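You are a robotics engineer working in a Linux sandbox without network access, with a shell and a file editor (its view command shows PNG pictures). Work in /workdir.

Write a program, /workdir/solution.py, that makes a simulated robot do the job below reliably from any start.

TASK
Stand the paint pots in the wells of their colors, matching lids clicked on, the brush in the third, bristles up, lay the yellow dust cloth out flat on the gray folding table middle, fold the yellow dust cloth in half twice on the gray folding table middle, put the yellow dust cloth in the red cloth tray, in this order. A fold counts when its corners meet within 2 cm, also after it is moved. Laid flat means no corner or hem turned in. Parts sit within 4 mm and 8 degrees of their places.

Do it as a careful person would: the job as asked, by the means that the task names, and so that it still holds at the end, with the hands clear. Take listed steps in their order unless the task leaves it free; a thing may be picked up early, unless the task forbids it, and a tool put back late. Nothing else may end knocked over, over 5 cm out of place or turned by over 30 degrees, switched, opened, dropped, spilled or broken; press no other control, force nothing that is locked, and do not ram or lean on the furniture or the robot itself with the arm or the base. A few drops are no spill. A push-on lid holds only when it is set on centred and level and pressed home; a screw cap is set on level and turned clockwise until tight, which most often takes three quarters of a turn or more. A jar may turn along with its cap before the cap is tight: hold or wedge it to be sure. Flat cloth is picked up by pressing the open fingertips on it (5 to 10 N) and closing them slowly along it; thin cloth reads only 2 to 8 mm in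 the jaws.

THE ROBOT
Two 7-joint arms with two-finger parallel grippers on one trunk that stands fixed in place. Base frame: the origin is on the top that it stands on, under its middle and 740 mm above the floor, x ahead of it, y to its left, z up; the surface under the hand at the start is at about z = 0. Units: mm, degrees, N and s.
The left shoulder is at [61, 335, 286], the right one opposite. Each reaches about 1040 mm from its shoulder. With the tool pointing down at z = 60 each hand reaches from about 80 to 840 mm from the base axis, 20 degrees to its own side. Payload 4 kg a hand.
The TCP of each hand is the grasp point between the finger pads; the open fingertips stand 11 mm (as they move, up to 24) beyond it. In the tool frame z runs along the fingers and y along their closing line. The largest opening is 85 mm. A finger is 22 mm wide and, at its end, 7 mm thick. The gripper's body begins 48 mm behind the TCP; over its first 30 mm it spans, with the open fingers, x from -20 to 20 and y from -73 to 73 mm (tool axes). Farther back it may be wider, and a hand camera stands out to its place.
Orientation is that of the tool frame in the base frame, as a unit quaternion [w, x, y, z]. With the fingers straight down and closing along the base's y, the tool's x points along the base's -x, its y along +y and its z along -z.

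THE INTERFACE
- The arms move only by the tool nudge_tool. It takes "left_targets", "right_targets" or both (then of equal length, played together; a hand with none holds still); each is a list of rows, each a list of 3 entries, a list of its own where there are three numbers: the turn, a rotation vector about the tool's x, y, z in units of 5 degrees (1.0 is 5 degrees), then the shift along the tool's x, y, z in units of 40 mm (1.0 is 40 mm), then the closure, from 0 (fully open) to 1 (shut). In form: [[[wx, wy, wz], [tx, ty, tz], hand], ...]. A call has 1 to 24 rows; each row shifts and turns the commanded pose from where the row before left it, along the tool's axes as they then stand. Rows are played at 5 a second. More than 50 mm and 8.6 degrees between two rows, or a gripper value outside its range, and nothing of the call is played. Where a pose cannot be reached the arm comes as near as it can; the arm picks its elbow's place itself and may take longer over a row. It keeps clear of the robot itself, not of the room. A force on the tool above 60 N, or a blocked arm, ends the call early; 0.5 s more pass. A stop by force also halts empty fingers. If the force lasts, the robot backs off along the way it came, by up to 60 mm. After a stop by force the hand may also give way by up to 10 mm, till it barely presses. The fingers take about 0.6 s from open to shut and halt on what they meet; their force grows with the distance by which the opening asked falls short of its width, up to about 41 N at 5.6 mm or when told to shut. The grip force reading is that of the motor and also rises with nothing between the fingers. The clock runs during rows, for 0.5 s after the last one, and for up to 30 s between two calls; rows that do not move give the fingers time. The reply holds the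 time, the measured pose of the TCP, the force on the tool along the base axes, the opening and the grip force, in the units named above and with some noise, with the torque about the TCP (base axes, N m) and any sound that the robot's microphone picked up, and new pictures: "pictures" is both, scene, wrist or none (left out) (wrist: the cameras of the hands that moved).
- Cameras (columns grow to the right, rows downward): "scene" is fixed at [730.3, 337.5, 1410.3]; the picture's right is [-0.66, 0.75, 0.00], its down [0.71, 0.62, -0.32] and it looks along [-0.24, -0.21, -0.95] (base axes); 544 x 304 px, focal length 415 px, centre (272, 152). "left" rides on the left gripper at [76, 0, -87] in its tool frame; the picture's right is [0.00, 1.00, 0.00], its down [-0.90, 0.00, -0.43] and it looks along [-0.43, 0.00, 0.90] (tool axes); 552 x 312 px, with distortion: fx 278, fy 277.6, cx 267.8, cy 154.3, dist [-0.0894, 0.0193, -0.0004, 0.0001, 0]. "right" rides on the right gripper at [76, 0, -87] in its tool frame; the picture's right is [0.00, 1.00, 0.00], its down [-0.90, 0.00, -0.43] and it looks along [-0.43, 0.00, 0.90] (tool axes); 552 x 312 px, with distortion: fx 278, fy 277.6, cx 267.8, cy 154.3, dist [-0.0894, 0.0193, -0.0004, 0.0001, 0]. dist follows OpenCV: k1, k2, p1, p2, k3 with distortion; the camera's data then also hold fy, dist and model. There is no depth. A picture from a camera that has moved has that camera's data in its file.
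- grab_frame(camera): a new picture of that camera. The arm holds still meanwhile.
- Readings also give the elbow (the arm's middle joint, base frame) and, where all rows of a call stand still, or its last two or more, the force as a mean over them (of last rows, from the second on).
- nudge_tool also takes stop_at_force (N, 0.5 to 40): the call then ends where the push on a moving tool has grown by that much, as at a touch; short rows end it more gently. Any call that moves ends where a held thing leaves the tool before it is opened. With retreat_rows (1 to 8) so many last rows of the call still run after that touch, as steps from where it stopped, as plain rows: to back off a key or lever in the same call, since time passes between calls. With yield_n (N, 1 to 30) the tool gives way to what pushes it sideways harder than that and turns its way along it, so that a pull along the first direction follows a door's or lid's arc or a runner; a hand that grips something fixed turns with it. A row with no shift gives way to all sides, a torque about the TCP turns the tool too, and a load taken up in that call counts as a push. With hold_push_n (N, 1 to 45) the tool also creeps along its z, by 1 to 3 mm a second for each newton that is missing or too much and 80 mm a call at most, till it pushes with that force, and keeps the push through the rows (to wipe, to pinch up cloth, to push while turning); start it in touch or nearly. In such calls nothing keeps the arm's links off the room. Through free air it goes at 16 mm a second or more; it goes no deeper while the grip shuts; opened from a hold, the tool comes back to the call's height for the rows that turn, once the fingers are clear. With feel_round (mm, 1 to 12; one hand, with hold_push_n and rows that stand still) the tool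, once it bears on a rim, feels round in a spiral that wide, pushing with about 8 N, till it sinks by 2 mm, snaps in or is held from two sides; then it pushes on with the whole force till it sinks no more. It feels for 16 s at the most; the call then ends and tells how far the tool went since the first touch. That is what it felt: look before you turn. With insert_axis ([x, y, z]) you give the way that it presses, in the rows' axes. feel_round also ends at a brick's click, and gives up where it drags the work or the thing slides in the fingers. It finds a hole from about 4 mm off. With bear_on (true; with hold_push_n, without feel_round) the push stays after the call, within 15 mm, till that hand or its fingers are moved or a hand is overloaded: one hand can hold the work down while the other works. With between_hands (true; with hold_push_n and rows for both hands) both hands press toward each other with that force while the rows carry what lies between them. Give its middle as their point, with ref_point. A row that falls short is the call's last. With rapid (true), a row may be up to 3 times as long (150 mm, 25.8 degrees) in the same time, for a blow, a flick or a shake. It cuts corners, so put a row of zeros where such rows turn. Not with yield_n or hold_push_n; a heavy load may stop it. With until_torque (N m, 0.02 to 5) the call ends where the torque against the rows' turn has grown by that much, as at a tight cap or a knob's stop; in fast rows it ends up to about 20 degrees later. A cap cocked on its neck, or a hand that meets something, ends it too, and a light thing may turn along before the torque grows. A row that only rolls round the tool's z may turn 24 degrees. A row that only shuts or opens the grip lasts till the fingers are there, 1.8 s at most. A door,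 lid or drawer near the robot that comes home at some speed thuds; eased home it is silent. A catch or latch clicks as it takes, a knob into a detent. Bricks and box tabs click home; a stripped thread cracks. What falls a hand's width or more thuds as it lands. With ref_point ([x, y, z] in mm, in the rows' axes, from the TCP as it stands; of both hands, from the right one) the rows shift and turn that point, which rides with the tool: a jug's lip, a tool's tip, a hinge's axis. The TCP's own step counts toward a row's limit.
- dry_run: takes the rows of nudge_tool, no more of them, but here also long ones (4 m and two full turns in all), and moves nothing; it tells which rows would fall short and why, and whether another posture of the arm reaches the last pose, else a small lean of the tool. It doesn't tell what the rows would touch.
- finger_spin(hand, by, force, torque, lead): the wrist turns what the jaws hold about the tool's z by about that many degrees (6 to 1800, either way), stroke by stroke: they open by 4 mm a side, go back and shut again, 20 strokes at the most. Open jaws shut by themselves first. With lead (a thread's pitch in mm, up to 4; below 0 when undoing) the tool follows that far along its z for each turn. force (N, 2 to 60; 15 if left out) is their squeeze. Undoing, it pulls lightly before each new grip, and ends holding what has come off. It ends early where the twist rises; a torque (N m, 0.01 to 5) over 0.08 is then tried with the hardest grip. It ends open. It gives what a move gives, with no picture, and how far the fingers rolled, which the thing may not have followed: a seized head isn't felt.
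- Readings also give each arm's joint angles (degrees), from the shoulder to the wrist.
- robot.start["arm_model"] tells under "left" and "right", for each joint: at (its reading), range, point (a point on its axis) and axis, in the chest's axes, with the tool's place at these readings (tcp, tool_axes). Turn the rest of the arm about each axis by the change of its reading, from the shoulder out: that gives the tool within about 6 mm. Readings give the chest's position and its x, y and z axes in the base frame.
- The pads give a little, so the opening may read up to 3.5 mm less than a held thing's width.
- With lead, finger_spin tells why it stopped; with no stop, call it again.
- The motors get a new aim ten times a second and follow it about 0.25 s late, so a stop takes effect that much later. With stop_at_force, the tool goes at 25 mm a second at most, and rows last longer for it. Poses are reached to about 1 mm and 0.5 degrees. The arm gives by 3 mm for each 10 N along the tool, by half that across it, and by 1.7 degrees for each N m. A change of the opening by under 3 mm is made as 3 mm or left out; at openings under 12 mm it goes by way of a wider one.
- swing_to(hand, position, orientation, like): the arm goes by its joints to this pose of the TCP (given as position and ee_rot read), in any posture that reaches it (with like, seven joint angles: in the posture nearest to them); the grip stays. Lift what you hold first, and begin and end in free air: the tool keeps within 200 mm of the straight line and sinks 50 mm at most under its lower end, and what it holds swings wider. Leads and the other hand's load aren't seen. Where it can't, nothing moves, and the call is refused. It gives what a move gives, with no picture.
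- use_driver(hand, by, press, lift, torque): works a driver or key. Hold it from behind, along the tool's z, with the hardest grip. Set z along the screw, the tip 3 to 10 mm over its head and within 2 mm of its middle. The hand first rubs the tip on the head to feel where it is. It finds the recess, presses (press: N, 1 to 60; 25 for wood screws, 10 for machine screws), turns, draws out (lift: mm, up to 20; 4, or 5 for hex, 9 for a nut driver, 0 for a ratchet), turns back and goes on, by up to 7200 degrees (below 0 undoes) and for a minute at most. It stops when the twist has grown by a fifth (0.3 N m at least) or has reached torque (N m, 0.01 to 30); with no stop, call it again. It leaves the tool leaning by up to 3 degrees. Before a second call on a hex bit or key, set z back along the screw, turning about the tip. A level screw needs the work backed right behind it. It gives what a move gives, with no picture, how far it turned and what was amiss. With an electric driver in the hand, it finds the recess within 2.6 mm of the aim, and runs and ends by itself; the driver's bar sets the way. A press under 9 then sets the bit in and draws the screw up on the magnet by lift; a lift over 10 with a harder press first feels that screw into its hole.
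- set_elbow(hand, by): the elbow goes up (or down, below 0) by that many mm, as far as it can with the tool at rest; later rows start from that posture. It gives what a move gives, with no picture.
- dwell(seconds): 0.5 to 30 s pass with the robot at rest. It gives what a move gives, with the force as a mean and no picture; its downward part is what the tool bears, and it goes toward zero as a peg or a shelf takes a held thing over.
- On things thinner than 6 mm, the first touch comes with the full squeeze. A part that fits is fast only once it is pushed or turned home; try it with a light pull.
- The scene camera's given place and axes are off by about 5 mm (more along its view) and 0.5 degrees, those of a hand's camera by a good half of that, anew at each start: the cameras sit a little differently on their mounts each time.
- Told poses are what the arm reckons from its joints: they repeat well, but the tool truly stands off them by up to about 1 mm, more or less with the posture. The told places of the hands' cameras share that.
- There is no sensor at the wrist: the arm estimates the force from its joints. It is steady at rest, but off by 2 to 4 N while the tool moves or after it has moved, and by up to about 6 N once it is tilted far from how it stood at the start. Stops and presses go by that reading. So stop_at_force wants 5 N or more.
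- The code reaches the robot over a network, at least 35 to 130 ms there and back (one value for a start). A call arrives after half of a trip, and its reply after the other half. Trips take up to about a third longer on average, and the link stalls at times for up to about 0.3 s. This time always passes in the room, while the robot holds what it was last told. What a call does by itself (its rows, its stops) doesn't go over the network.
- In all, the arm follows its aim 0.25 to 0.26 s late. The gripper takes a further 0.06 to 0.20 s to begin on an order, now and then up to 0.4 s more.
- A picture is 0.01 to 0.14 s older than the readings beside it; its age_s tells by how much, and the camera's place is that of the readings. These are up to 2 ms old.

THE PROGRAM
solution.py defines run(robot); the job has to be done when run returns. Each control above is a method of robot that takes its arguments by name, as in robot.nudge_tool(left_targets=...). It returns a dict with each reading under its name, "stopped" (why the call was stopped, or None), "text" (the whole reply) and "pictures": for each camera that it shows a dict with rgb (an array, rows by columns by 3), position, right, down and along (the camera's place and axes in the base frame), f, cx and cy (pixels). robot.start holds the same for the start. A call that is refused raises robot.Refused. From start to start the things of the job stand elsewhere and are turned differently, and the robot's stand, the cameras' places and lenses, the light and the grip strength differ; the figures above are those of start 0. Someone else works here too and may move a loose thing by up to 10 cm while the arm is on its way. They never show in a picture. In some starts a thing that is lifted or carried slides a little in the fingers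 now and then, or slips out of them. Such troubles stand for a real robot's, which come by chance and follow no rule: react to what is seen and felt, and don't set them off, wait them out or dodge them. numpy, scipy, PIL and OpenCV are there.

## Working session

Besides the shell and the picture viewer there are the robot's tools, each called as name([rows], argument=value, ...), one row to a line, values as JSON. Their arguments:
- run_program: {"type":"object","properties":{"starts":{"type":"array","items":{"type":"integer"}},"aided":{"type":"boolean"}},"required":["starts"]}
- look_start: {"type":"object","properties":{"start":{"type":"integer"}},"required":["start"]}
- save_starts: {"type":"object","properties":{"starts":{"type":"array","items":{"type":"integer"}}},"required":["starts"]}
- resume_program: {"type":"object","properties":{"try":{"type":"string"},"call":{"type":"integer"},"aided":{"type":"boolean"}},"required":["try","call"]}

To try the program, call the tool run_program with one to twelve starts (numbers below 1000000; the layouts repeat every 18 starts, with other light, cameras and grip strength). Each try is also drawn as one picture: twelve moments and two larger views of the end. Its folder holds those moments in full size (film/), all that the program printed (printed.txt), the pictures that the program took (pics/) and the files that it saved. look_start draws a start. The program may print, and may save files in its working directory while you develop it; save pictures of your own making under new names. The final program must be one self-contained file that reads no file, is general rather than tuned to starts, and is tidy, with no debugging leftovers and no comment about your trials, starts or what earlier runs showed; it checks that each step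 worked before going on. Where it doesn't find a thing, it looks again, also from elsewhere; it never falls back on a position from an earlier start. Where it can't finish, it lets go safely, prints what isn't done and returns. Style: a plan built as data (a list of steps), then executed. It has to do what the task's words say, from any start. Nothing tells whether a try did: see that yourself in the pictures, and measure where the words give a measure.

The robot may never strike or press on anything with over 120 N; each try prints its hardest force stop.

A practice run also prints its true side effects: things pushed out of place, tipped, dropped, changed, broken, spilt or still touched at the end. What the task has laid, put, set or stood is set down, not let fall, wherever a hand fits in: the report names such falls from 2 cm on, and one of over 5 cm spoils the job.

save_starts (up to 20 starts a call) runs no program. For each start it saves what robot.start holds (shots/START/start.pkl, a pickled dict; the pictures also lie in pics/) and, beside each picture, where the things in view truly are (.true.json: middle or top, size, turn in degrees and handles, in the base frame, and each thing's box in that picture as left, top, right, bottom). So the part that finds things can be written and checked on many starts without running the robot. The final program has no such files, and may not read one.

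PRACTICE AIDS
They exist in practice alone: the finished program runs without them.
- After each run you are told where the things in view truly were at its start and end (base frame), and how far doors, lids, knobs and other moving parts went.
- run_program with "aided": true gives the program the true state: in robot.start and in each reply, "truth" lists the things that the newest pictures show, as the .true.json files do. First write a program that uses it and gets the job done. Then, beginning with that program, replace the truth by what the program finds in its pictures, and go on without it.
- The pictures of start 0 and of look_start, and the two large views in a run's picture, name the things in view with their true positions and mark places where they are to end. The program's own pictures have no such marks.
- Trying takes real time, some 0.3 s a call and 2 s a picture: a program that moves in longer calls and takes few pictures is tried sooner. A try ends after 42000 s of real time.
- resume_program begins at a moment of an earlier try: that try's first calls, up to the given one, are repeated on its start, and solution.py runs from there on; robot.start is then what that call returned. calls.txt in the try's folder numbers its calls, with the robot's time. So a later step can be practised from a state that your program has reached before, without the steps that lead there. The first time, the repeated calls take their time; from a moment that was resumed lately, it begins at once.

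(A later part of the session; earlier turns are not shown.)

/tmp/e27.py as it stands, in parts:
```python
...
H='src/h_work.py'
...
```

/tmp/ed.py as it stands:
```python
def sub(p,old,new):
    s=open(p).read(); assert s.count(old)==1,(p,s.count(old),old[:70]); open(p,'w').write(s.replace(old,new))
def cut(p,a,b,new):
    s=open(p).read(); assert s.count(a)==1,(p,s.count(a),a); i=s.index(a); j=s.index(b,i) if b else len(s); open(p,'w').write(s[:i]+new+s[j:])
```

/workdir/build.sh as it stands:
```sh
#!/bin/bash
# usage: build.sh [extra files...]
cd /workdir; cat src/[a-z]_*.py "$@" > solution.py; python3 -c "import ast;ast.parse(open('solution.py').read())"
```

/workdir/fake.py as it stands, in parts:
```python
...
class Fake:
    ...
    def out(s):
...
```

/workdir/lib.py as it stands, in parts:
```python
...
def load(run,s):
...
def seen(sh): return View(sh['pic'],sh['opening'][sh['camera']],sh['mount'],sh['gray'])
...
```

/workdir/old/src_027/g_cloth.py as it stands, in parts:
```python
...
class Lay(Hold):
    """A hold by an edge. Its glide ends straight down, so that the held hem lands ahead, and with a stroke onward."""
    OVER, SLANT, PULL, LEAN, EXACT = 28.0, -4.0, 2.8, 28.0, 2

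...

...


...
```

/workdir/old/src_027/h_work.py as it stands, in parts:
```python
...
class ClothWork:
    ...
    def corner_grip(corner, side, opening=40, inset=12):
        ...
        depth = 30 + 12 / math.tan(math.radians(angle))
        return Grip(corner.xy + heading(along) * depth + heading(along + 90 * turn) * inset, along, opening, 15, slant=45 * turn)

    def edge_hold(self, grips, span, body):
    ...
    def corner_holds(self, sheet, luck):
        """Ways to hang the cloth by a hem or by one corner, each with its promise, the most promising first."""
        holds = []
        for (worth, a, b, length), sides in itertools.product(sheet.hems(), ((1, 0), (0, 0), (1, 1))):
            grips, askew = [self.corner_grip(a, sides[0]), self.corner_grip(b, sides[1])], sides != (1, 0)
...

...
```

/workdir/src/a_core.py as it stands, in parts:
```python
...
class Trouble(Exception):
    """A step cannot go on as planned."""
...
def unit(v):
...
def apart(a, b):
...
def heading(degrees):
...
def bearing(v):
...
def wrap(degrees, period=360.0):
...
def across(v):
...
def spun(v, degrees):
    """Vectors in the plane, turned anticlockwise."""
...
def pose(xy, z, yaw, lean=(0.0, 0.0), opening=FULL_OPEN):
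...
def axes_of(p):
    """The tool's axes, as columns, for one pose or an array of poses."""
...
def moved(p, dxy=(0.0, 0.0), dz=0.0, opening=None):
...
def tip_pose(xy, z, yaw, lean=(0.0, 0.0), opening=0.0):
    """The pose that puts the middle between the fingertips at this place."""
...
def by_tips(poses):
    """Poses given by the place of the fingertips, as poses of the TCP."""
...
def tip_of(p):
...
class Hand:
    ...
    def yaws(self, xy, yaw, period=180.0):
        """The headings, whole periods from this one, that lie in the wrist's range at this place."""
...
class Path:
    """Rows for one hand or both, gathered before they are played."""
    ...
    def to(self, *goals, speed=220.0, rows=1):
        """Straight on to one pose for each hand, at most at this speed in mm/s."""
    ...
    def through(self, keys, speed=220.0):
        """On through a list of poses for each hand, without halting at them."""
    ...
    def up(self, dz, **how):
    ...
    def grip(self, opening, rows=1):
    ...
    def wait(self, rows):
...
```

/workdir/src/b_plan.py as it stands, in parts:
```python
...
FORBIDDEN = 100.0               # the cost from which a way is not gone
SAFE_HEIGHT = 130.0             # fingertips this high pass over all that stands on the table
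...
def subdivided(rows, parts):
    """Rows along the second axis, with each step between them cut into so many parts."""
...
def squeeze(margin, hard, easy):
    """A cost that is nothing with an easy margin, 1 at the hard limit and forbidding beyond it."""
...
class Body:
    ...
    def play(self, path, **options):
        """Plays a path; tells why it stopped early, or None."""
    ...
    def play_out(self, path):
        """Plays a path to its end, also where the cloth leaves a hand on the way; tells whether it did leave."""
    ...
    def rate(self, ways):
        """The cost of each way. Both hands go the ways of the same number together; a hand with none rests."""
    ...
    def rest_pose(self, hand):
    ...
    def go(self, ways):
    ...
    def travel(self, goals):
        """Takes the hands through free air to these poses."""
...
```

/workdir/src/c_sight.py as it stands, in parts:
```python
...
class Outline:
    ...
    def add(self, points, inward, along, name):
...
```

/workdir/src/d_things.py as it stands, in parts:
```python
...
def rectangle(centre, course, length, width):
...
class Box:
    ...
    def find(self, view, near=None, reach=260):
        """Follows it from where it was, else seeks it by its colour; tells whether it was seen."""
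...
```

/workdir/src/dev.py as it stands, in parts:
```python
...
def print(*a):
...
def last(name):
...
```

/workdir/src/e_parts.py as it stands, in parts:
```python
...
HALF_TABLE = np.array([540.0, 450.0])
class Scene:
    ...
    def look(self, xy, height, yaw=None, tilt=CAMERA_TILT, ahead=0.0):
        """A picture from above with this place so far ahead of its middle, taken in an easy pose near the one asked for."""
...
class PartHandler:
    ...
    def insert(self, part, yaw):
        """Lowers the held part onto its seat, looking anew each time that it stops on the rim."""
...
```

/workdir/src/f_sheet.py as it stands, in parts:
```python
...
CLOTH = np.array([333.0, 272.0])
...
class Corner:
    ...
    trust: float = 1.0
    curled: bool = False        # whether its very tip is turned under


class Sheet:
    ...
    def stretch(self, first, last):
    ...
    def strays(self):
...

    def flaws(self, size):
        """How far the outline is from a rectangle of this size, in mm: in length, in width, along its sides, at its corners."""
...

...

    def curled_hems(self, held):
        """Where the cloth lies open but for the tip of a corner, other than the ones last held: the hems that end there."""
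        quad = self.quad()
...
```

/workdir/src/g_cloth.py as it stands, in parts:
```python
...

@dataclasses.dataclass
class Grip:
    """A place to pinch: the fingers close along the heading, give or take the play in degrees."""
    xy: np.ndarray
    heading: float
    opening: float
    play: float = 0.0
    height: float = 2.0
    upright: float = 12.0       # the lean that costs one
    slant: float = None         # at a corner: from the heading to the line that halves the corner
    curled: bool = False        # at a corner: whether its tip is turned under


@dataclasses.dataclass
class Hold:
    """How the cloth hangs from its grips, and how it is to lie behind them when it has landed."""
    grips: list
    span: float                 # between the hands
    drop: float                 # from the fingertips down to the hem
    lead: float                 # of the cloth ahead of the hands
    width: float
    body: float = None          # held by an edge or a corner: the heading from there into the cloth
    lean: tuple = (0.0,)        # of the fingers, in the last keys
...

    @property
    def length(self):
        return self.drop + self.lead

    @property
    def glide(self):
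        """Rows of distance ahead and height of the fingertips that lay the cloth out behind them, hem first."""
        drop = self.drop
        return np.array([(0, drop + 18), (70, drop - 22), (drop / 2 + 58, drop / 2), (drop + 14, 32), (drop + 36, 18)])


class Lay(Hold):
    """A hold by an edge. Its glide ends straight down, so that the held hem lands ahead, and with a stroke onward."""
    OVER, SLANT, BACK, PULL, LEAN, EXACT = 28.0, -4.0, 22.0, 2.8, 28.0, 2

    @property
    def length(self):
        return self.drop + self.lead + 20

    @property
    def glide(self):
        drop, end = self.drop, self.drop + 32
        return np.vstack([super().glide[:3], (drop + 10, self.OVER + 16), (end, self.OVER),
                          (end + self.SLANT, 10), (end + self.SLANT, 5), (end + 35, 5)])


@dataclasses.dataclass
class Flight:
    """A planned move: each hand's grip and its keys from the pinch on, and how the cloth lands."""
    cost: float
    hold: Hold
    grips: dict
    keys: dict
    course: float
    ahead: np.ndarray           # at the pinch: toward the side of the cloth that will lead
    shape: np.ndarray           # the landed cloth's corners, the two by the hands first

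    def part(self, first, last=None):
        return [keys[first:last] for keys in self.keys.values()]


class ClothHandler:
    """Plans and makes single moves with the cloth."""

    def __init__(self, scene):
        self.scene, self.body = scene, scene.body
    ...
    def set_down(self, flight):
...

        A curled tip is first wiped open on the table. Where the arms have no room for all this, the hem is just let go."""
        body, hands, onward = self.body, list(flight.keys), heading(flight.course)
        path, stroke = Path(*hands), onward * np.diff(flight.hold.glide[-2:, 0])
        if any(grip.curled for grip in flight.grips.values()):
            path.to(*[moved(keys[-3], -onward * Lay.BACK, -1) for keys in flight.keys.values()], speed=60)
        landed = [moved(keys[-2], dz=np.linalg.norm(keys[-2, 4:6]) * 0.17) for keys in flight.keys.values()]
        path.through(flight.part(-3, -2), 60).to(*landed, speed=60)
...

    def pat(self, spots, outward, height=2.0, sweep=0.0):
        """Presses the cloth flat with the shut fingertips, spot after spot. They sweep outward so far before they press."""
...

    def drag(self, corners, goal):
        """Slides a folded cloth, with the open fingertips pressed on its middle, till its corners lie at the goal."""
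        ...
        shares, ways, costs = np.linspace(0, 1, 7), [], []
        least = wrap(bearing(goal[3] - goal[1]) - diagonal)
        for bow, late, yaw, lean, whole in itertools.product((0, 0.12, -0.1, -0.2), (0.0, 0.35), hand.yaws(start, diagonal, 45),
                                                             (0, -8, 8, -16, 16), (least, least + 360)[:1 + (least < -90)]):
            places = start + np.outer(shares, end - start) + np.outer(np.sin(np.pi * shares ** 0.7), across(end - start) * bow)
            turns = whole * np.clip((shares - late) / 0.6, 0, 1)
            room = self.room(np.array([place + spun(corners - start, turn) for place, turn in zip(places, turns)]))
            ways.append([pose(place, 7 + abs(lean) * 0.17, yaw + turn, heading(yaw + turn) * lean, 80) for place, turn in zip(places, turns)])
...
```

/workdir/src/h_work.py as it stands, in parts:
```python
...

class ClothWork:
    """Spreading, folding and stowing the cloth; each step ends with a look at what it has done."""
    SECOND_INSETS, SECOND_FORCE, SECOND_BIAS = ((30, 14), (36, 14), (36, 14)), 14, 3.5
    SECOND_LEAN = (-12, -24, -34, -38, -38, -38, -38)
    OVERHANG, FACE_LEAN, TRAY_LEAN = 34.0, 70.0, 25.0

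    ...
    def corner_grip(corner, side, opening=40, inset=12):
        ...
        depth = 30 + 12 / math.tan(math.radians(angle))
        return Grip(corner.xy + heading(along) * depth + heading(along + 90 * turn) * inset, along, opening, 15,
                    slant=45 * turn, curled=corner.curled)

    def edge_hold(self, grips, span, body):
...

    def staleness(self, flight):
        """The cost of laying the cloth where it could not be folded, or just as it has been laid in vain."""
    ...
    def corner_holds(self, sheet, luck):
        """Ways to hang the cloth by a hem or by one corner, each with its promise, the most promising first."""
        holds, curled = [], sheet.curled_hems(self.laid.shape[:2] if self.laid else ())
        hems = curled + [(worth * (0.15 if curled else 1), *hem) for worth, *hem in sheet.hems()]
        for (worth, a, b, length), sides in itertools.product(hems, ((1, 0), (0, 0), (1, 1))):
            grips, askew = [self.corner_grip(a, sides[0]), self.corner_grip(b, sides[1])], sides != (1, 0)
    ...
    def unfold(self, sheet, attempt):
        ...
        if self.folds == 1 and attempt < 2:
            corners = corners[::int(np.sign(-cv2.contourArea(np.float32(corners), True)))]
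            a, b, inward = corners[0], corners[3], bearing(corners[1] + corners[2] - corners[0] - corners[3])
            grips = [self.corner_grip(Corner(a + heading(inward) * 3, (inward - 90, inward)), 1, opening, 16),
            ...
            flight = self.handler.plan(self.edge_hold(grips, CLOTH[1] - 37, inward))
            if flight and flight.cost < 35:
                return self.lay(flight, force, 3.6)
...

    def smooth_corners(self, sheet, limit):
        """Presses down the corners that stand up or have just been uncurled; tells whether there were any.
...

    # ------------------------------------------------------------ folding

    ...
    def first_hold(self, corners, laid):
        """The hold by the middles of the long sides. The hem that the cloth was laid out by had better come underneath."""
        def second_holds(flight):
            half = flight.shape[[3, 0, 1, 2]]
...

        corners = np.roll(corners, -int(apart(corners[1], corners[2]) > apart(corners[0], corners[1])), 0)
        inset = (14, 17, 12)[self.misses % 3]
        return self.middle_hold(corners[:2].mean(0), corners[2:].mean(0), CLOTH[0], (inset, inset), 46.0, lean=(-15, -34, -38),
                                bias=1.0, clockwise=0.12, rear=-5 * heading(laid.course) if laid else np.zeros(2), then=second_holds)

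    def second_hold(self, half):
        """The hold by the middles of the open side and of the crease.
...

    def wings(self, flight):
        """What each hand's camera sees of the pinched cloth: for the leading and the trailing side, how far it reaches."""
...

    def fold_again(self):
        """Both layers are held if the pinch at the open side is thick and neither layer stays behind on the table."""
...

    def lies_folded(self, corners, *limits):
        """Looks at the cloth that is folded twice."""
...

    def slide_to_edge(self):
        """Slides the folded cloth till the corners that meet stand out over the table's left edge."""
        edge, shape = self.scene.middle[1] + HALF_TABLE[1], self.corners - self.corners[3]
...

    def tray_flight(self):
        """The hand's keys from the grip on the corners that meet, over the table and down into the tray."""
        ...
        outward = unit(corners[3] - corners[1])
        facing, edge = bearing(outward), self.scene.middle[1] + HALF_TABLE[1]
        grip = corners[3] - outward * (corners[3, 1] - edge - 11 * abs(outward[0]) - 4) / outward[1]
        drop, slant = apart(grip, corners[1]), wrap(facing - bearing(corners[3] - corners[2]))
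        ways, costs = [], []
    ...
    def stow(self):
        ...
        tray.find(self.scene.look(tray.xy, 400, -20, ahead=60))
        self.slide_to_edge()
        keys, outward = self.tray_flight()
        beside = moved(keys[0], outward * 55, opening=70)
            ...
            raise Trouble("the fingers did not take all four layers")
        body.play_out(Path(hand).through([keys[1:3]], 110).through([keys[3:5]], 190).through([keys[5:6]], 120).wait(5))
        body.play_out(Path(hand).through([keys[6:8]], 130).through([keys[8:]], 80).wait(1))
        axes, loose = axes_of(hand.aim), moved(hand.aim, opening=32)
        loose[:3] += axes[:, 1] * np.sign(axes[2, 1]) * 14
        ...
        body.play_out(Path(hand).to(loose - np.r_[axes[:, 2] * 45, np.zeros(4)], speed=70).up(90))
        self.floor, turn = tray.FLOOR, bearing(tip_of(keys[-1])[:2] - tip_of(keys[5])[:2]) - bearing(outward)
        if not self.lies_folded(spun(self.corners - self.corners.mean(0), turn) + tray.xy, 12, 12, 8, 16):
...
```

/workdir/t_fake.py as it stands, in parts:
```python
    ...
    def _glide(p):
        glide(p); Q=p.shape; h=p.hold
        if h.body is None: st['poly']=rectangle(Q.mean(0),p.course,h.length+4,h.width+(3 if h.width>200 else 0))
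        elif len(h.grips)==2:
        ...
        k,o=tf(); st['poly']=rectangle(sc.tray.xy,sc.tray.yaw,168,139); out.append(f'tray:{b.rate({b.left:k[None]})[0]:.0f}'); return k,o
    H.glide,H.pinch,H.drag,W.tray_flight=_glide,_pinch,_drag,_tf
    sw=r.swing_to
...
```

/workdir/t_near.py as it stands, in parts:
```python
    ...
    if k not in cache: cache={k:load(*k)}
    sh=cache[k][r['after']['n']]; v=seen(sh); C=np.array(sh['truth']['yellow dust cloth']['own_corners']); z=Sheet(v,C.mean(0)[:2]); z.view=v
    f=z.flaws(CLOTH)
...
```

View /workdir/v/a.png

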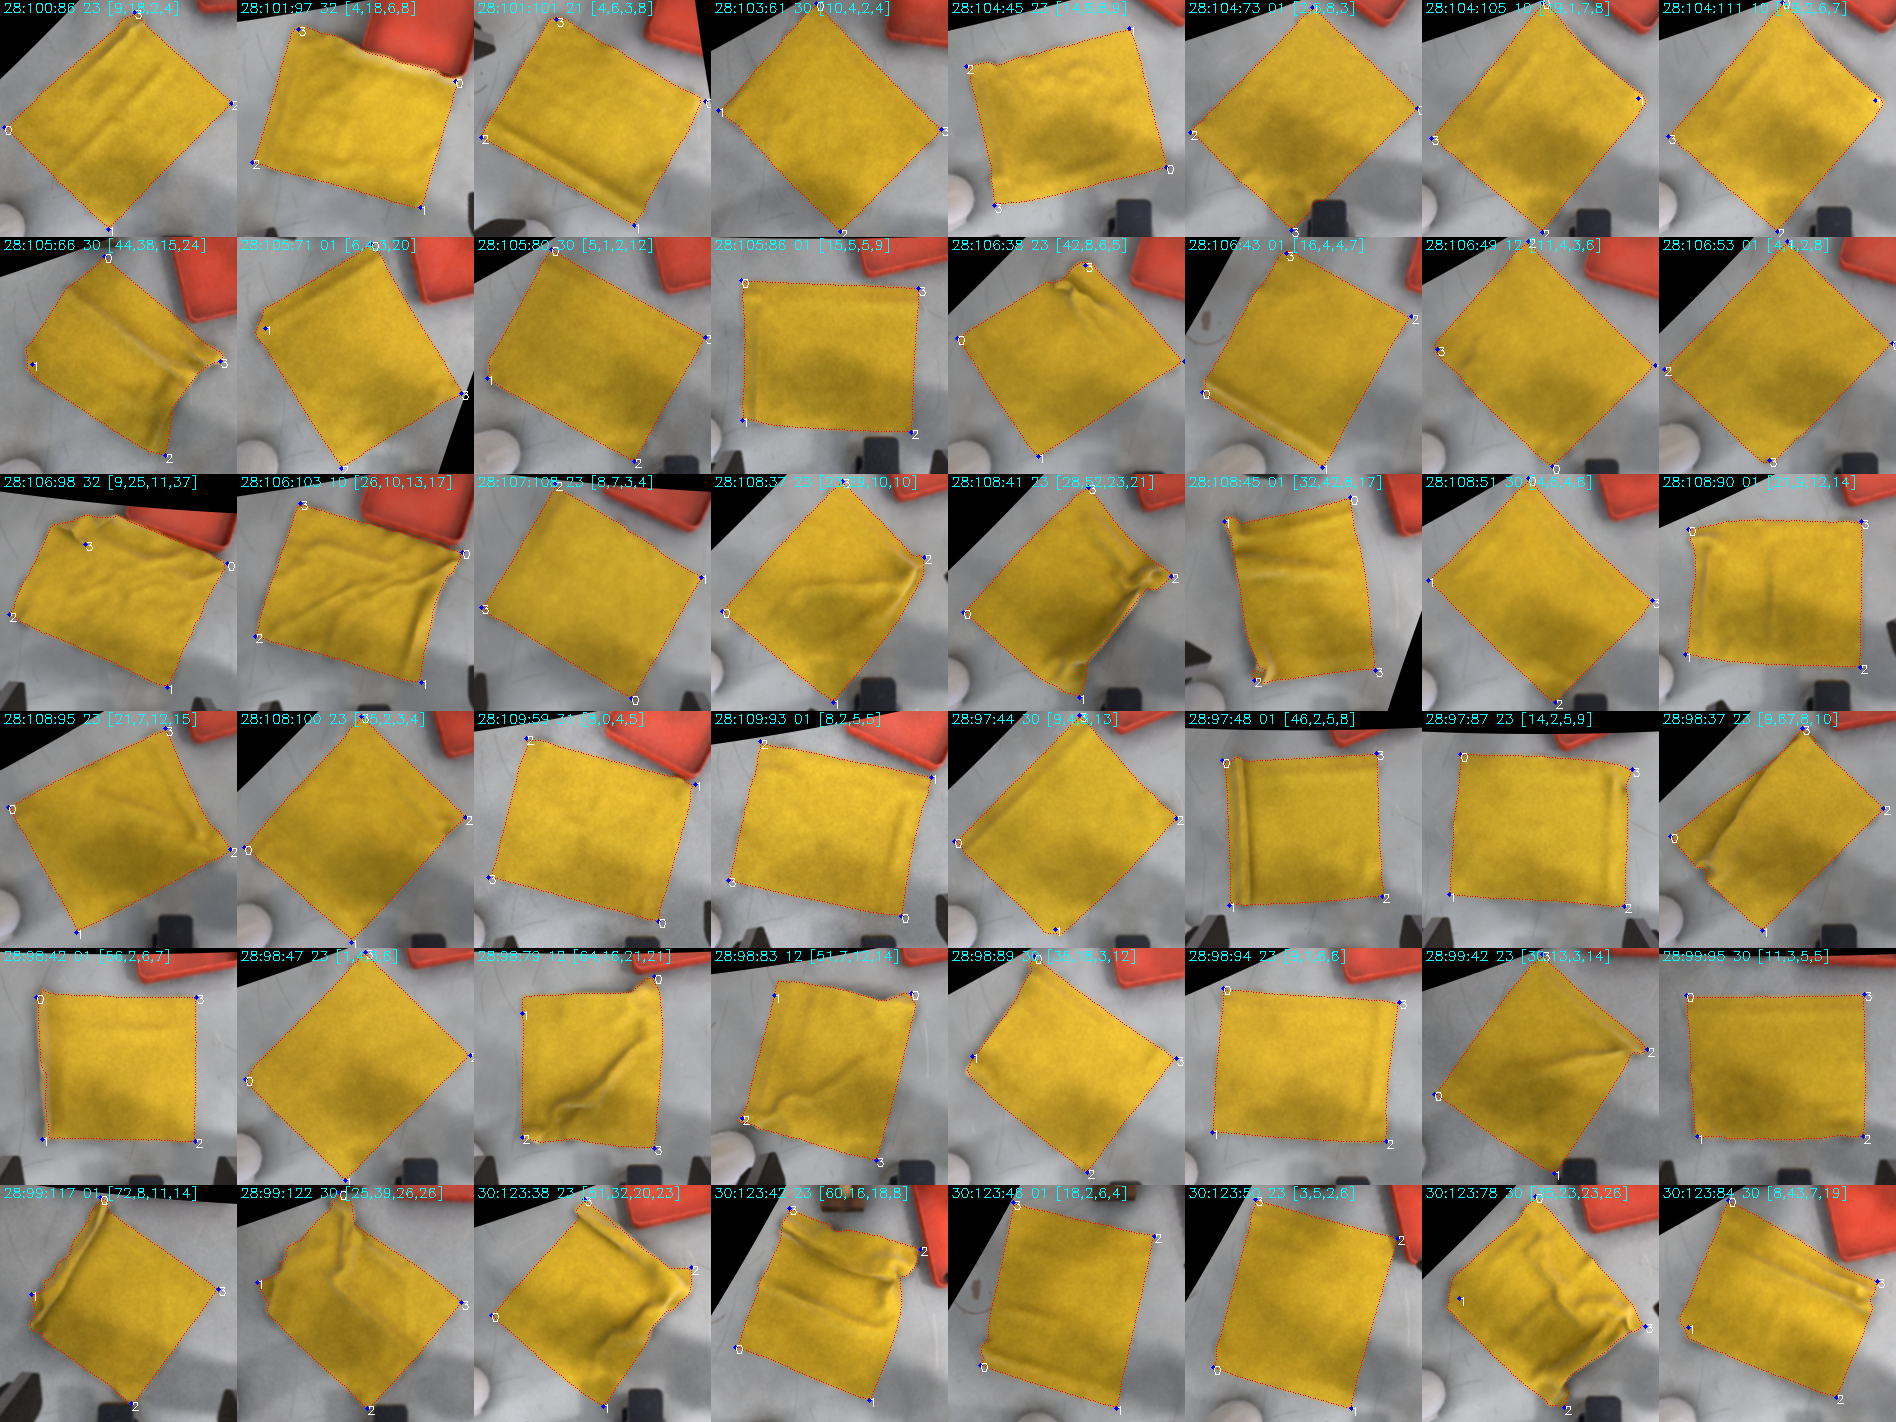

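```bash
cd /workdir; cat > /tmp/e1.py <<'E'
import sys; sys.path.insert(0,'/tmp')
from ed import *
f='src/f_sheet.py'
sub(f,"    curled: bool = False        # whether its very tip is turned under\n","")
cut(f,"\n    def curled_hems(self, held):",None,"")
sub(f,'''    def flaws(self, size):''','''    def tips(self):
        """For each corner of its four-sided figure: its place, the way outward from it, and how much of it is missing."""
        quad = self.quad()
        return [(xy, unit(unit(xy - a) + unit(xy - b)), flaw)
                for xy, a, b, flaw in zip(quad, np.roll(quad, 1, 0), np.roll(quad, -1, 0), self.strays()[1])]

    def slack(self):
        """A spot just inside each corner; and for the long sides, the short ones and the diagonals, how much each pair lacks."""
        places, quad = self.grid[self.inside(13)], self.quad()
        spots = np.array([places[np.argmax(places @ outward)] for _, outward, _ in self.tips()])
        groups = (((0, 1), (2, 3)), (1, 0)), (((1, 2), (3, 0)), (0, 1)), (((0, 2), (1, 3)), (1, 1))
        return spots, [{(i, j): max(np.linalg.norm(CLOTH * sides) - apart(quad[i], quad[j]),
                                    np.linalg.norm((CLOTH - 31) * sides) - apart(spots[i], spots[j])) for i, j in pairs}
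                       for pairs, sides in groups]

    def flaws(self, size):''')
f='src/g_cloth.py'
sub(f,"    curled: bool = False        # at a corner: whether its tip is turned under\n","")
sub(f,"OVER, SLANT, BACK, PULL, LEAN, EXACT = 28.0, -4.0, 22.0, 2.8, 28.0, 2","OVER, SLANT, PULL, LEAN, EXACT = 28.0, -4.0, 2.8, 28.0, 2")
sub(f,"A curled tip is first wiped open on the table. Where the arms have no room for all this, the hem is just let go.","Where the arms have no room for that, the hem is just let go.")
sub(f,'''        if any(grip.curled for grip in flight.grips.values()):
            path.to(*[moved(keys[-3], -onward * Lay.BACK, -1) for keys in flight.keys.values()], speed=60)
''','')
cut(f,"    def pat(self, spots, outward","    def drag(self",'''    def stretch(self, spots, moves):
        """Presses both hands on the cloth and draws it taut between them; tells whether they could reach."""
        line = bearing(spots[1] - spots[0])
        found = [option for turn in (0, 90) for option in self.pinches([Grip(xy, line + turn, 0.0, upright=20) for xy in spots], 1)]
        for cost, taken in sorted(found, key=lambda option: option[0]):
            ways = {hand: np.array([[low, moved(low, move)]]) for (hand, (_, low)), move in zip(taken.items(), moves)}
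            if max(cost, self.body.rate(ways)[0]) < FORBIDDEN / 4:
                self.press({hand: way[0, 0] for hand, way in ways.items()}, self.STRETCH)
                path = Path(*ways).to(*[moved(hand.aim, move) for hand, move in zip(ways, moves)], speed=40)
                self.body.play(path.wait(2), hold_push_n=self.STRETCH)
                self.body.play_out(Path(*ways).up(12, speed=30).up(100))
                return True
        return False

    def stroke(self, corner, outward, length):
        """Strokes a corner flat from so far inside it. One finger holds the cloth down while the other one opens."""
        opening = min(length + 22, 80.0)
        shift = outward * (opening - 10) / 2
        for _, taken in self.pinches([Grip(corner - outward * (length + 12) + shift, bearing(outward), opening, 15)], 1):
            for hand, (_, low) in taken.items():
                self.press({hand: by_tips(np.r_[tip_of(low) - (*shift, 0), low[3], low[4:6] + outward * self.TILT, 10])}, 8)
                self.slide_jaws([hand], np.linspace(10, opening, 9)[1:], 8, shift)
                self.body.play_out(Path(hand).up(30, speed=90).up(70))
                return True
        return False

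    def pat(self, spots, outward):
        """Presses the cloth flat with the shut fingertips, spot after spot."""
        body, options = self.body, []
        for hand in body.hands:
            ways, costs = [], []
            for yaw, lean, aside in itertools.product(hand.yaws(spots[0], bearing(outward) + 90), (0, -10, 10, -20, 20), (0, -5, 5)):
                lows = [tip_pose(spot, 2 + abs(aside) * 0.19, yaw, outward * lean + across(outward) * aside)
                        for spot in (spots[0], spots[-1])]
                ways.append([moved(lows[0], dz=SAFE_HEIGHT), *lows, moved(lows[1], dz=SAFE_HEIGHT)])
                costs.append((lean / 14) ** 2 + (aside / 4) ** 2 + abs(yaw - hand.aim[3]) / 180)
            costs = body.rate({hand: np.array(ways)}) + costs
            options.append((costs.min() + (hand is body.right), hand, ways[np.argmin(costs)]))
        cost, hand, way = min(options, key=lambda option: option[0])
        if cost >= FORBIDDEN:
            for part in np.array_split(spots, 2) if len(spots) > 2 else ():
                self.pat(part, outward)
            return
        body.travel({other: way[0] if other is hand else body.rest_pose(other) for other in body.hands})
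        path = Path(hand)
        for low in np.linspace(way[1], way[2], len(spots)):
            body.play_out(path.to(moved(low, dz=26)).to(moved(low, dz=3), speed=60))
            body.play(Path(hand).wait(5), hold_push_n=14)
            path = Path(hand).to(moved(low, dz=26))
        body.play_out(path.up(100))

''')
sub(f,'''    """Plans and makes single moves with the cloth."""
''','''    """Plans and makes single moves with the cloth."""
    STRETCH, TILT = 6.0, 0.7
''')
f='src/h_work.py'
sub(f,'''        return Grip(corner.xy + heading(along) * depth + heading(along + 90 * turn) * inset, along, opening, 15,
                    slant=45 * turn, curled=corner.curled)
''','''        return Grip(corner.xy + heading(along) * depth + heading(along + 90 * turn) * inset, along, opening, 15, slant=45 * turn)
''')
sub(f,'''    def staleness(self, flight):''','''    def hem_hold(self, corners, opening=40, inset=12):
        """The hold by a short hem that lies between the first and the last of these four corners."""
        corners = corners[::int(np.sign(-cv2.contourArea(np.float32(corners), True)))]
        inward = bearing(corners[1] + corners[2] - corners[0] - corners[3])
        a, b = corners[[0, 3]] + heading(inward) * (inset - 12) * 0.75
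        grips = [self.corner_grip(Corner(a, (inward - 90, inward)), 1, opening, inset),
                 self.corner_grip(Corner(b, (inward, inward + 90)), 0, opening, inset)]
        return self.edge_hold(grips, CLOTH[1] - 5 - 2 * inset, inward)

    def staleness(self, flight):''')
sub(f,'''        holds, curled = [], sheet.curled_hems(self.laid.shape[:2] if self.laid else ())
        hems = curled + [(worth * (0.15 if curled else 1), *hem) for worth, *hem in sheet.hems()]
        for (worth, a, b, length), sides in itertools.product(hems, ((1, 0), (0, 0), (1, 1))):''','''        holds = []
        for (worth, a, b, length), sides in itertools.product(sheet.hems(), ((1, 0), (0, 0), (1, 1))):''')
cut(f,"            corners = corners[::int(np.sign(-cv2.contourArea(np.float32(corners), True)))]\n            a, b, inward = corners[0]","            if flight and flight.cost < 35:","            flight = self.handler.plan(self.hem_hold(corners, opening, 16))\n")
cut(f,"    def smooth_corners(self, sheet, limit):","    # ------------------------------------------------------------ folding",'''    def draw_taut(self, sheet):
        """Stretches the sides or diagonals that fall short, mostly at the hem last held; tells whether it could."""
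        spots, groups = sheet.slack()
        held = self.laid.shape[:2] if self.laid else ()
        for group in sorted(groups, key=lambda group: 6 * (group is groups[2]) - max(group.values())):
            done = []
            for pair, lack in group.items():
                ends = spots[list(pair)]
                moves = np.outer((-1, 1), unit(ends[1] - ends[0]) * (lack + 10))
                shares = np.array([(1 + 4 * any(apart(end, xy) < 80 for xy in held)) for end in ends]) \\
                    * np.clip((self.handler.room(ends + moves) - 10) / 15, 0.01, 1)
                done.append(lack > 5 and self.handler.stretch(ends, moves * shares[:, None] / shares.sum()))
            if any(done):
                return True
        return False

    def stroke_tips(self, tips, least):
        """Strokes out the corners that stand up or lie turned over; tells whether there were any."""
        return any([self.handler.stroke(xy, outward, 2 * max(flaw, 9) + 10) for xy, outward, flaw in tips if flaw >= least])

    def turn_over(self, sheet):
        """Opens a tip that lies turned under: the cloth is turned over, the tip stroked out, and the cloth laid by that hem."""
        quad, worst = sheet.quad(), int(np.argmax(sheet.strays()[1]))
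        near, far = (quad[[0, 3]], quad[[1, 2]])[::1 if worst in (0, 3) else -1]
        a, b = near + (far - near) * 0.75
        flight = self.handler.plan(self.middle_hold(a, b, 1.5 * CLOTH[0], (14, 14), 46.0, lean=(-15, -34, -38), stray=4, nearest=230,
                                                    rear=FORBIDDEN * unit(far[0] - near[0]),
                                                    then=lambda flight: [self.hem_hold(flight.shape[[3, 0, 1, 2]])]))
        if not flight or flight.cost > FORBIDDEN / 2:
            return None
        if self.handler.pinch(flight, 9).min() < 1.6:
            return self.handler.put_back(flight, 48)
        self.handler.glide(flight)
        self.handler.let_go(flight)
        sheet = self.see(480, flight.shape)
        corners = ordered(sheet.quad(), flight.shape)[[3, 0, 1, 2]]
        if self.stroke_tips([tip for tip in sheet.tips() if min(apart(tip[0], corners[i]) for i in (0, 3)) < 1], 6):
            corners = ordered(self.see(480, corners).quad(), corners)
        flight = self.handler.plan(self.hem_hold(corners))
        return self.lay(flight, 9) if flight else corners

    def smooth(self, sheet, limits):
        """Draws a cloth that lies nearly open taut and strokes its tips out, while that helps; gives the last look."""
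        stretches = strokes = 0
        while sheet.fits(CLOTH, 75, 60, 26, 45) and not sheet.fits(CLOTH, *limits):
            if stretches < 2 and not sheet.fits(CLOTH, *limits[:3], 45) and self.draw_taut(sheet):
                stretches += 1
            elif strokes < 1 and sheet.fits(CLOTH, *limits[:3] + 2, 36) and self.stroke_tips(sheet.tips(), limits[3]):
                strokes += 1
            else:
                break
            sheet = self.see(480, sheet.quad())
        return sheet

    def lay_flat(self):
        scene, shape = self.scene, self.corners if self.folds else None
        scene.heap, self.shunned, self.landings, self.rounds = [], [], [], self.rounds + 1
        self.near = scene.middle + (40, -30) if self.near is None else self.near
        scene.tray.find(scene.look(scene.tray.xy, 400, -20, ahead=60))
        for attempt in range(14):
            sheet = self.see(480, shape, 2 + self.floor)
            limits = np.add((18, 12, 8, 6) if self.creased else (7.5, 10, 7.5, 5.8), np.clip(attempt - 5, 0, 3) * 0.7)
            sheet = self.smooth(sheet, limits)
            if self.handler.outside(sheet.quad()) < 0.3 and sheet.fits(CLOTH, *limits):
                self.first_fold = self.handler.plan(self.first_hold(sheet.quad(), self.laid))
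                if self.first_fold and self.first_fold.cost < FORBIDDEN / 2:
                    return
                self.awkward.append(sheet.quad())
            if self.folds and sheet.folded and attempt < 4:
                shape = self.unfold(sheet, attempt)
                continue
            curled = sheet.fits(CLOTH, 22, 16, 14, 36) and sheet.strays()[1].max() > 8.5
            shape = self.turn_over(sheet) if curled else None
            shape = self.spread(sheet, 1.0 if attempt < 2 else 0.4) if shape is None else shape
        raise Trouble("the cloth does not come to lie flat")

''')
cut(f,"        def second_holds(flight):","        corners = np.roll(corners, -int(","")
sub(f,"else np.zeros(2), then=second_holds)","else np.zeros(2))")
E
python3 /tmp/e1.py; ./build.sh; cat > t_slack.py <<'E'
import pickle,sys,time,collections
from t_edge import *
import lib
rows=pickle.load(open('lays.pk','rb')); cache={}
sel=[r for r in rows if 0.7<r['after']['op']][int(sys.argv[1])::3]; N=collections.Counter(); E=[]
for r in sel:
    k=(r['run'],r['s'])
    if k not in cache: cache={k:lib.load(*k)}; rob,b,sc=setup(int(r['s'])); H=ClothHandler(sc); W=ClothWork(sc)
    sh=cache[k][r['after']['n']]; C=np.array(sh['truth']['yellow dust cloth']['own_corners'])[:,:2]; z=Sheet(lib.seen(sh),C.mean(0))
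    if z.fits(CLOTH,7.5,10,7.5,5.8): N['flat']+=1; continue
    if not z.fits(CLOTH,75,60,26,45): N['far']+=1; continue
    if z.fits(CLOTH,7.5,10,7.5,45): N['tips']+=1; continue
    N['slack']+=1
    spots,groups=z.slack(); j=[np.argmin(np.linalg.norm(C-s,axis=1)) for s in spots]; out=[]
    for g,true in zip(groups,(334,273,431)):
        for (a,c),lack in g.items():
            if lack>5:
                t=time.time(); ends=spots[[a,c]]; line=bearing(ends[1]-ends[0])
                cost=min([999]+[o[0] for turn in (0,90) for o in H.pinches([Grip(xy,line+turn,0.0,upright=20) for xy in ends],1)])
                out.append(f"{'LSD'[(334,273,431).index(true)]}{lack:.0f}/{true-apart(C[j[a]],C[j[c]]):.0f}${cost:.0f}"); N[true,cost<25]+=1
    if N['slack']<25: print(r['s'],r['after']['n'],z.flaws(CLOTH).round().astype(int),*out)
print(N)
E
time python3 t_slack.py 0
```

```text
101 97 [ 4 18  6  8] S18/24$999 D14/17$999
103 61 [10  4  2  4] L10/9$1 D13/6$0
104 105 [19  1  7  8] L19/22$1 L7/1$2 D17/32$999
106 43 [16  4  4  7] L6/2$0 L16/27$1 D7/19$0 D9/9$2
106 98 [ 9 25 11 37] L9/61$1 S6/13$2 S72/76$0 D40/118$1
107 108 [8 7 3 4] L8/4$0 S7/8$999 D12/8$1
108 45 [32 42  8 17] L32/28$1 L10/3$0 S55/41$999 S31/30$0 D41/29$0 D39/40$1
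108 90 [21  9 12 14] L5/0$999 L21/4$0 S25/34$999 D7/10$999 D16/11$999
97 44 [ 9  4  3 13] L10/22$0 D6/7$2
97 87 [14  2  5  9] L14/6$0 D5/11$2 D5/6$0
98 42 [56  2  6  7] L56/44$999 L32/31$0 D46/34$1 D19/24$0
98 83 [51  7 12 14] L20/9$999 L51/93$999 S7/13$0 D36/63$999 D26/31$999
99 42 [30 13  3 14] L30/40$999 S13/3$0 D7/13$999 D26/17$999
99 117 [72  8 11 14] L80/52$999 L53/51$1 S8/47$0 D57/75$1 D42/36$999
123 42 [60 16 18  8] L27/31$0 L60/51$2 S16/12$0 D34/37$0 D38/33$2
123 78 [35 23 23 26] L36/47$999 L32/11$0 S39/55$999 D43/74$1 D36/25$999
125 97 [51  5  6 10] L42/44$2 L51/37$0 D35/28$2 D34/34$0
126 64 [51  5 10 16] L51/33$0 L42/41$1 S5/14$0 D41/44$0 D33/24$1
126 92 [16  3  3 12] L13/21$2 L16/15$0 D15/13$1
128 84 [25  5 12 20] L35/71$0 D25/73$1
128 100 [44  5  8 12] L44/72$0 D35/49$0
129 68 [12  3  3 26] L12/38$0 S24/32$0 D12/50$1 D7/2$1
130 42 [57 28  8 16] L57/62$0 S38/50$0 D38/46$0 D24/44$0
130 96 [61  2  8 13] L61/62$2 L41/75$0 D52/43$0 D28/60$0
Counter({(431, True): 62, (334, True): 55, 'slack': 49, (273, True): 25, 'flat': 21, (431, False): 19, (334, False): 14, 'tips': 11, 'far': 8, (273, False): 7})
real	0m23.782s
user	0m22.253s
sys	0m1.600s
```

```bash
cd /workdir; cat > /tmp/e2.py <<'E'
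import sys; sys.path.insert(0,'/tmp')
from ed import *
f='src/g_cloth.py'
sub(f,'''class ClothHandler:
''','''@dataclasses.dataclass
class Arch:
    """How one hand, which holds a hem by its faces, carries it over to the far end of the cloth."""
    far: np.ndarray             # where the held spot of the hem is to come to lie
    course: float               # from there along the cloth
    length: float
    depth: float                # of the cloth between the fingers
    ANGLES = np.radians([0, 25, 57, 90, 115, 137, 155, 168, 180])
    LEANS = np.array([-70, -53, -24, 8, 29, 40, 46, 48, 48.0])
    TOP, HEIGHT, END = 3, 1.07, 14.0

    def keys(self, short=0.0):
        """The hand's poses, if the hem is to stop so far short of the end."""
        radius, onward = (self.length - short) / 2 - self.depth, heading(self.course)
        places = (self.length + short) / 2 + radius * np.cos(self.ANGLES)
        heights = 4 + (self.END - 4) * self.ANGLES / np.pi + self.HEIGHT * radius * np.sin(self.ANGLES)
        return by_tips([pose(self.far + onward * place, height, self.course - 90, onward * lean, 0.0)
                        for place, height, lean in zip(places, heights, self.LEANS)])


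class ClothHandler:
''')
sub(f,"(least, least + 360)[:1 + (least < -90)]","(least, least - 360 * np.sign(least))[:1 + (abs(least) > 90)]")
sub(f,"room = self.room(np.array([place + spun(corners - start, turn) for","room = self.room(np.array([place + spun(rim, turn) for")
sub(f,"        least = wrap(bearing(goal[3] - goal[1]) - diagonal)\n","        least, rim = wrap(bearing(goal[3] - goal[1]) - diagonal), subdivided(corners[None, [0, 1, 2, 3, 0]], 3)[0] - start\n")
with open(f,'a') as o: o.write('''
    def take_edge(self, key, outward, least):
        """Takes the part of the cloth that stands out over the table's edge by its faces; it must be at least so thick."""
        body, hand = self.body, self.body.left
        above, beside, wide = self.edge_approach(key, outward)
        body.travel({hand: above})
        body.play_out(Path(hand).to(beside).to(wide, speed=70).wait(1))
        body.play_out(Path(hand).grip(14, 4).grip(0).wait(2))
        if hand.opening < least:
            body.play_out(Path(hand).grip(70, 3).to(beside, speed=70).to(above))
            raise Trouble("the fingers did not take all the layers")

    @staticmethod
    def edge_approach(key, outward):
        return [moved(key, outward * 25, 135, 70), moved(key, outward * 50, 0, 70), moved(key, opening=70)]

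    def tow(self, keys):
        """Presses the leaning fingers down on what lies under them and slides it along through these poses."""
        body, hand = self.body, self.body.left
        body.play(Path(hand).up(-10, speed=12), stop_at_force=6)
        sunk = np.eye(7)[2] * (hand.aim[2] - 2 - keys[0, 2])
        body.play_out(Path(hand).through([keys + sunk], 90).wait(1))

    def slip_out(self, back=(0.0, 0.0, 0.0)):
        """Lets go of an edge that is held by its faces: the upper finger opens, and the lower one is drawn out."""
        body, hand = self.body, self.body.left
        axes, loose = axes_of(hand.aim), moved(hand.aim, opening=32)
        loose[:3] += axes[:, 1] * np.sign(axes[2, 1]) * 14
        body.play_out(Path(hand).to(loose, rows=3).wait(2))
        body.play_out(Path(hand).to(loose - np.r_[unit(axes[:, 2] + back) * 45, np.zeros(4)], speed=70).up(90))
''')
f='src/h_work.py'
sub(f,'''class ClothWork:
''','''def fitted(shape, places, firm):
    """A shape, turned and shifted so that its firm corners lie on these places."""
    old, new = (corners[firm] - corners[firm].mean(0) for corners in (shape, places))
    turn = bearing(((old * new).sum(), (spun(old, 90) * new).sum()))
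    return spun(shape - shape[firm].mean(0), turn) + places[firm].mean(0)


class ClothWork:
''')
cut(f,"    SECOND_INSETS, SECOND_FORCE","    OVERHANG, FACE_LEAN","    SHARE, SHORT, OVERSHOOT, BACK = 0.46, 45.0, 3.0, 0.0\n")
cut(f,"    def second_hold(self, half):","    def wings(self, flight):","")
cut(f,"    def fold_again(self):","    def lies_folded(",'''    @property
    def edge(self):
        return self.scene.middle[1] + HALF_TABLE[1]

    def slide_to_edge(self, goal, height):
        """Slides the folded cloth to the goal, where a part of it stands out over the table's left edge."""
        firm = goal[:, 1] < self.edge - 60
        for short in (7, 0, 0, 0):
            self.handler.drag(self.corners, goal - (0, short))
            self.corners = fitted(goal, ordered(self.see(height, goal, 3).quad(), goal), firm)
            if abs((self.corners - goal)[~firm, 1].mean()) < 4:
                return
        raise Trouble("the cloth did not come to the table's edge")

    def depth_at_edge(self, xy, outward):
        """How much of the cloth, from this spot of its outline inward, the fingers can take beside the table."""
        return (xy[1] - self.edge - 11 * abs(outward[0]) - 4) / outward[1]

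    def arch(self, half):
        """The arch that takes the first corner of a cloth that is folded once to its last."""
        held, outward, length = half[0] + (half[1] - half[0]) * self.SHARE, unit(half[0] - half[3]), apart(half[0], half[3])
        length += 2 * (held - half[0]) @ outward + self.OVERSHOOT
        return Arch(held - outward * length, bearing(outward), length, self.depth_at_edge(held, outward))

    def place_at_edge(self):
        """Where the cloth that is folded once had best lie for a short side to be taken. That side's corners come first."""
        options, ways = [], []
        for half, course, x in itertools.product((self.corners, self.corners[::-1]), range(90, 121, 5), range(320, 441, 40)):
            turn = wrap(course - bearing(half[0] - half[3]))
            goal = spun(half - half[0] - (half[1] - half[0]) * self.SHARE, turn) + (x, self.edge + self.OVERHANG - 3)
            keys = self.arch(goal).keys(self.SHORT)
            ways.append([*self.handler.edge_approach(keys[0], heading(course)), *keys])
            options.append((((course - 90) / 12) ** 2 + (turn / 60) ** 2 + ((x - 370) / 80) ** 2, half, goal))
        costs = self.body.rate({self.body.left: np.array(ways)}) + [option[0] for option in options]
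        if costs.min() >= FORBIDDEN:
            raise Trouble("no place at the table's edge serves")
        return options[np.argmin(costs)][1:]

    def way_back(self, arch, quarter):
        """The hand's poses that tow the cloth to the table's middle, and the arch and the corners of the fold there."""
        start, centre, shares = tip_of(arch.keys(self.SHORT)[-1])[:2], quarter.mean(0), np.linspace(0, 1, 6)
        rim, options, ways = subdivided(quarter[None, [0, 1, 2, 3, 0]], 3)[0], [], []
        for dx, dy, turn in itertools.product((30, 60, 90), (-30, 20, 60), range(-60, 61, 20)):
            def carried(points, share=1.0):
                return spun(points - centre, turn * share) + centre + (self.scene.middle + (dx, dy) - centre) * share

            there = dataclasses.replace(arch, far=carried(arch.far), course=arch.course + turn)
            tow = [tip_pose(carried(start, share), Arch.END, arch.course + turn * share - 90,
                            heading(arch.course + turn * share) * Arch.LEANS[-1]) for share in shares]
            ways.append([*tow, *there.keys()[Arch.TOP:]])
            room = min(self.handler.room(carried(rim, share)).min() for share in shares[1:])
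            options.append((((dx - 30) / 50) ** 2 + (dy / 60) ** 2 + (turn / 35) ** 2 + 25 * self.handler.outside(carried(quarter))
                            + 3 * min(squeeze(room, 5, 40), 20), np.array(tow), there, carried(quarter)))
        costs = self.body.rate({self.body.left: np.array(ways)}) + [option[0] for option in options]
        if costs.min() >= FORBIDDEN:
            raise Trouble("no way back to the table's middle")
        return options[np.argmin(costs)][1:]

    def close_fold(self, arch):
        keys = arch.keys()
        self.body.play_out(Path(self.body.left).through([keys[Arch.TOP:-3]], 110).through([keys[-3:]], 60).wait(1))

    def reopen_fold(self, arch):
        self.body.play_out(Path(self.body.left).up(25, speed=70).through([arch.keys()[[Arch.TOP + 1, Arch.TOP]]], 110).wait(2))

    def fold_again(self):
        """Both layers of a short side can be taken only at the table's edge. From there they are brought back and folded over."""
        body, hand = self.body, self.body.left
        self.corners, goal = self.place_at_edge()
        self.slide_to_edge(goal, 360)
        half, arch = self.corners, self.arch(self.corners)
        tow, there, quarter = self.way_back(arch, np.array([half[[0, 3]].mean(0), half[1:3].mean(0), half[2], half[3]]))
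        keys = arch.keys(self.SHORT)
        self.handler.take_edge(keys[0], heading(arch.course), 1.5)
        body.play_out(Path(hand).through([keys[1:-3]], 110).through([keys[-3:]], 60).wait(1))
        self.handler.tow(tow)
        self.reopen_fold(there)
        self.close_fold(there)
        self.handler.slip_out(np.r_[heading(there.course) * self.BACK, 0])
        if not self.lies_folded(quarter, 10, 8, 6, 9.5):
            raise Trouble("the second fold is not true")

''')
cut(f,"    def slide_to_edge(self):\n","    def tray_flight(self):","")
sub(f,'''        facing, edge = bearing(outward), self.scene.middle[1] + HALF_TABLE[1]
        grip = corners[3] - outward * (corners[3, 1] - edge - 11 * abs(outward[0]) - 4) / outward[1]
''','''        facing, grip = bearing(outward), corners[3] - outward * self.depth_at_edge(corners[3], outward)
''')
cut(f,"        self.slide_to_edge()\n","        body.play_out(Path(hand).through([keys[1:3]], 110)",'''        shape = self.corners - self.corners[3]
        self.slide_to_edge(spun(shape, 120 - bearing(-shape[1])) + (400, self.edge + self.OVERHANG), 260)
        keys, outward = self.tray_flight()
        self.handler.take_edge(keys[0], outward, 3.3)
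''')
cut(f,"        axes, loose = axes_of(hand.aim)","        self.floor, turn = tray.FLOOR","        self.handler.slip_out()\n")
E
python3 /tmp/e2.py; ./build.sh; python3 - <<'E'
import sys; sys.path.insert(0,'/tmp')
from ed import *
f='/workdir/t_fake.py'
sub(f,"    H.glide,H.pinch,H.drag,W.tray_flight=","""    wb=W.way_back
    def _wb(a,q):
        t,there,Q=wb(a,q); st['poly']=Q; out.append(f"edge c{a.course:.0f} x{a.far[0]:.0f} d{a.depth:.0f} -> c{there.course:.0f} at {(Q.mean(0)-sc.middle).round()} {b.rate({b.left:np.vstack([t,there.keys()[3:]])[None]})[0]:.0f} {time.time()-st['t']:.0f}s"); return t,there,Q
    W.way_back=_wb
    H.glide,H.pinch,H.drag,W.tray_flight=""")
sub(f,"        if h.body is None: st['poly']=rectangle(Q.mean(0),p.course,h.length+4,h.width+(3 if h.width>200 else 0))","        if h.body is None: st['poly']=rectangle(Q.mean(0),p.course,h.length+4,h.width+(3 if h.width>200 else 0))")
E
(python3 t_fake.py 1 2 3 4 5 6 7 8 9 > /tmp/a.txt 2>&1 &  python3 t_fake.py 10 11 12 13 14 15 16 17 0 > /tmp/b.txt 2>&1; wait); cat /tmp/a.txt /tmp/b.txt | sed -E 's/^([0-9]+ .* s \|).*\| fold/\1 fold/'
```

```text
1  [200 100] 265 s | fold: 2 at [240 100] c-30 o0.00 3s | edge c95 x384 d26 -> c95 at [30. 20.] 0 3s | tray:2
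2  [150 100] 303 s | fold: 4 at [230  70] c-15 o0.00 3s | edge c95 x384 d26 -> c95 at [ 30. -30.] 0 3s | tray:1
3  [250  50] 326 s | fold: 4 at [270  20] c-30 o0.00 3s | edge c90 x360 d27 -> c90 at [30. 20.] 0 3s | tray:1
4  [200 150] 381 s | fold: 3 at [220 150] c-60 o0.00 3s | edge c105 x432 d25 -> c105 at [ 30. -30.] 0 3s | tray:1 | SWING
5  [250  50] 374 s | fold: 2 at [290 -10] c120 o0.00 3s | SWING | edge c90 x360 d27 -> c90 at [30. 20.] 0 3s | tray:1
6  [200 150] 271 s | fold: 2 at [260 150] c-30 o0.00 3s | edge c105 x432 d25 -> c105 at [ 30. -30.] 0 3s | tray:2
7  [200 150] 263 s | fold: 11 at [240 150] c45 o0.00 3s | edge c105 x432 d25 -> c105 at [ 30. -30.] 0 3s | tray:1
8  [200 100] 268 s | fold: 2 at [240 100] c-30 o0.00 3s | edge c95 x384 d26 -> c95 at [30. 20.] 0 3s | tray:1
9  [150  50] 267 s | fold: 4 at [210  20] c-15 o0.00 3s | edge c90 x360 d27 -> c110 at [30. 20.] 0 3s | tray:2
10  [250 100] 261 s | fold: 1 at [310 100] c-30 o0.00 3s | edge c95 x384 d26 -> c95 at [30. 20.] 0 3s | tray:2
11  [250 150] 267 s | fold: 2 at [270 150] c-30 o0.00 2s | edge c105 x432 d25 -> c105 at [30. 20.] 0 3s | SWING | tray:1
12  [250 100] 259 s | fold: 1 at [310 100] c-30 o0.00 3s | edge c95 x384 d26 -> c95 at [30. 20.] 0 3s | tray:1
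13  [250  50] 344 s | fold: 2 at [290 -10] c120 o0.00 3s | edge c90 x360 d27 -> c90 at [30. 20.] 0 3s | tray:0
14 (true) [200 100] 250 s | fold: 5 at [240 100] c-30 o0.00 3s | edge c95 x384 d26 -> c95 at [30. 20.] 0 3s | tray:2
15  [200 150] 269 s | fold: 5 at [240 150] c-30 o0.00 2s | edge c105 x432 d25 -> c105 at [ 30. -30.] 0 3s | tray:1
16  [200 100] 263 s | fold: 2 at [240 100] c-30 o0.00 3s | edge c95 x384 d26 -> c95 at [30. 20.] 0 3s | tray:1
17 (true) [250 100] 267 s | fold: 4 at [270  70] c-60 o0.00 3s | edge c95 x384 d26 -> c95 at [30. 20.] 0 3s | SWING | tray:2
0  [200 100] 260 s | fold: 2 at [240 100] c-30 o0.00 3s | edge c95 x384 d26 -> c95 at [30. 20.] 0 3s | tray:1
```

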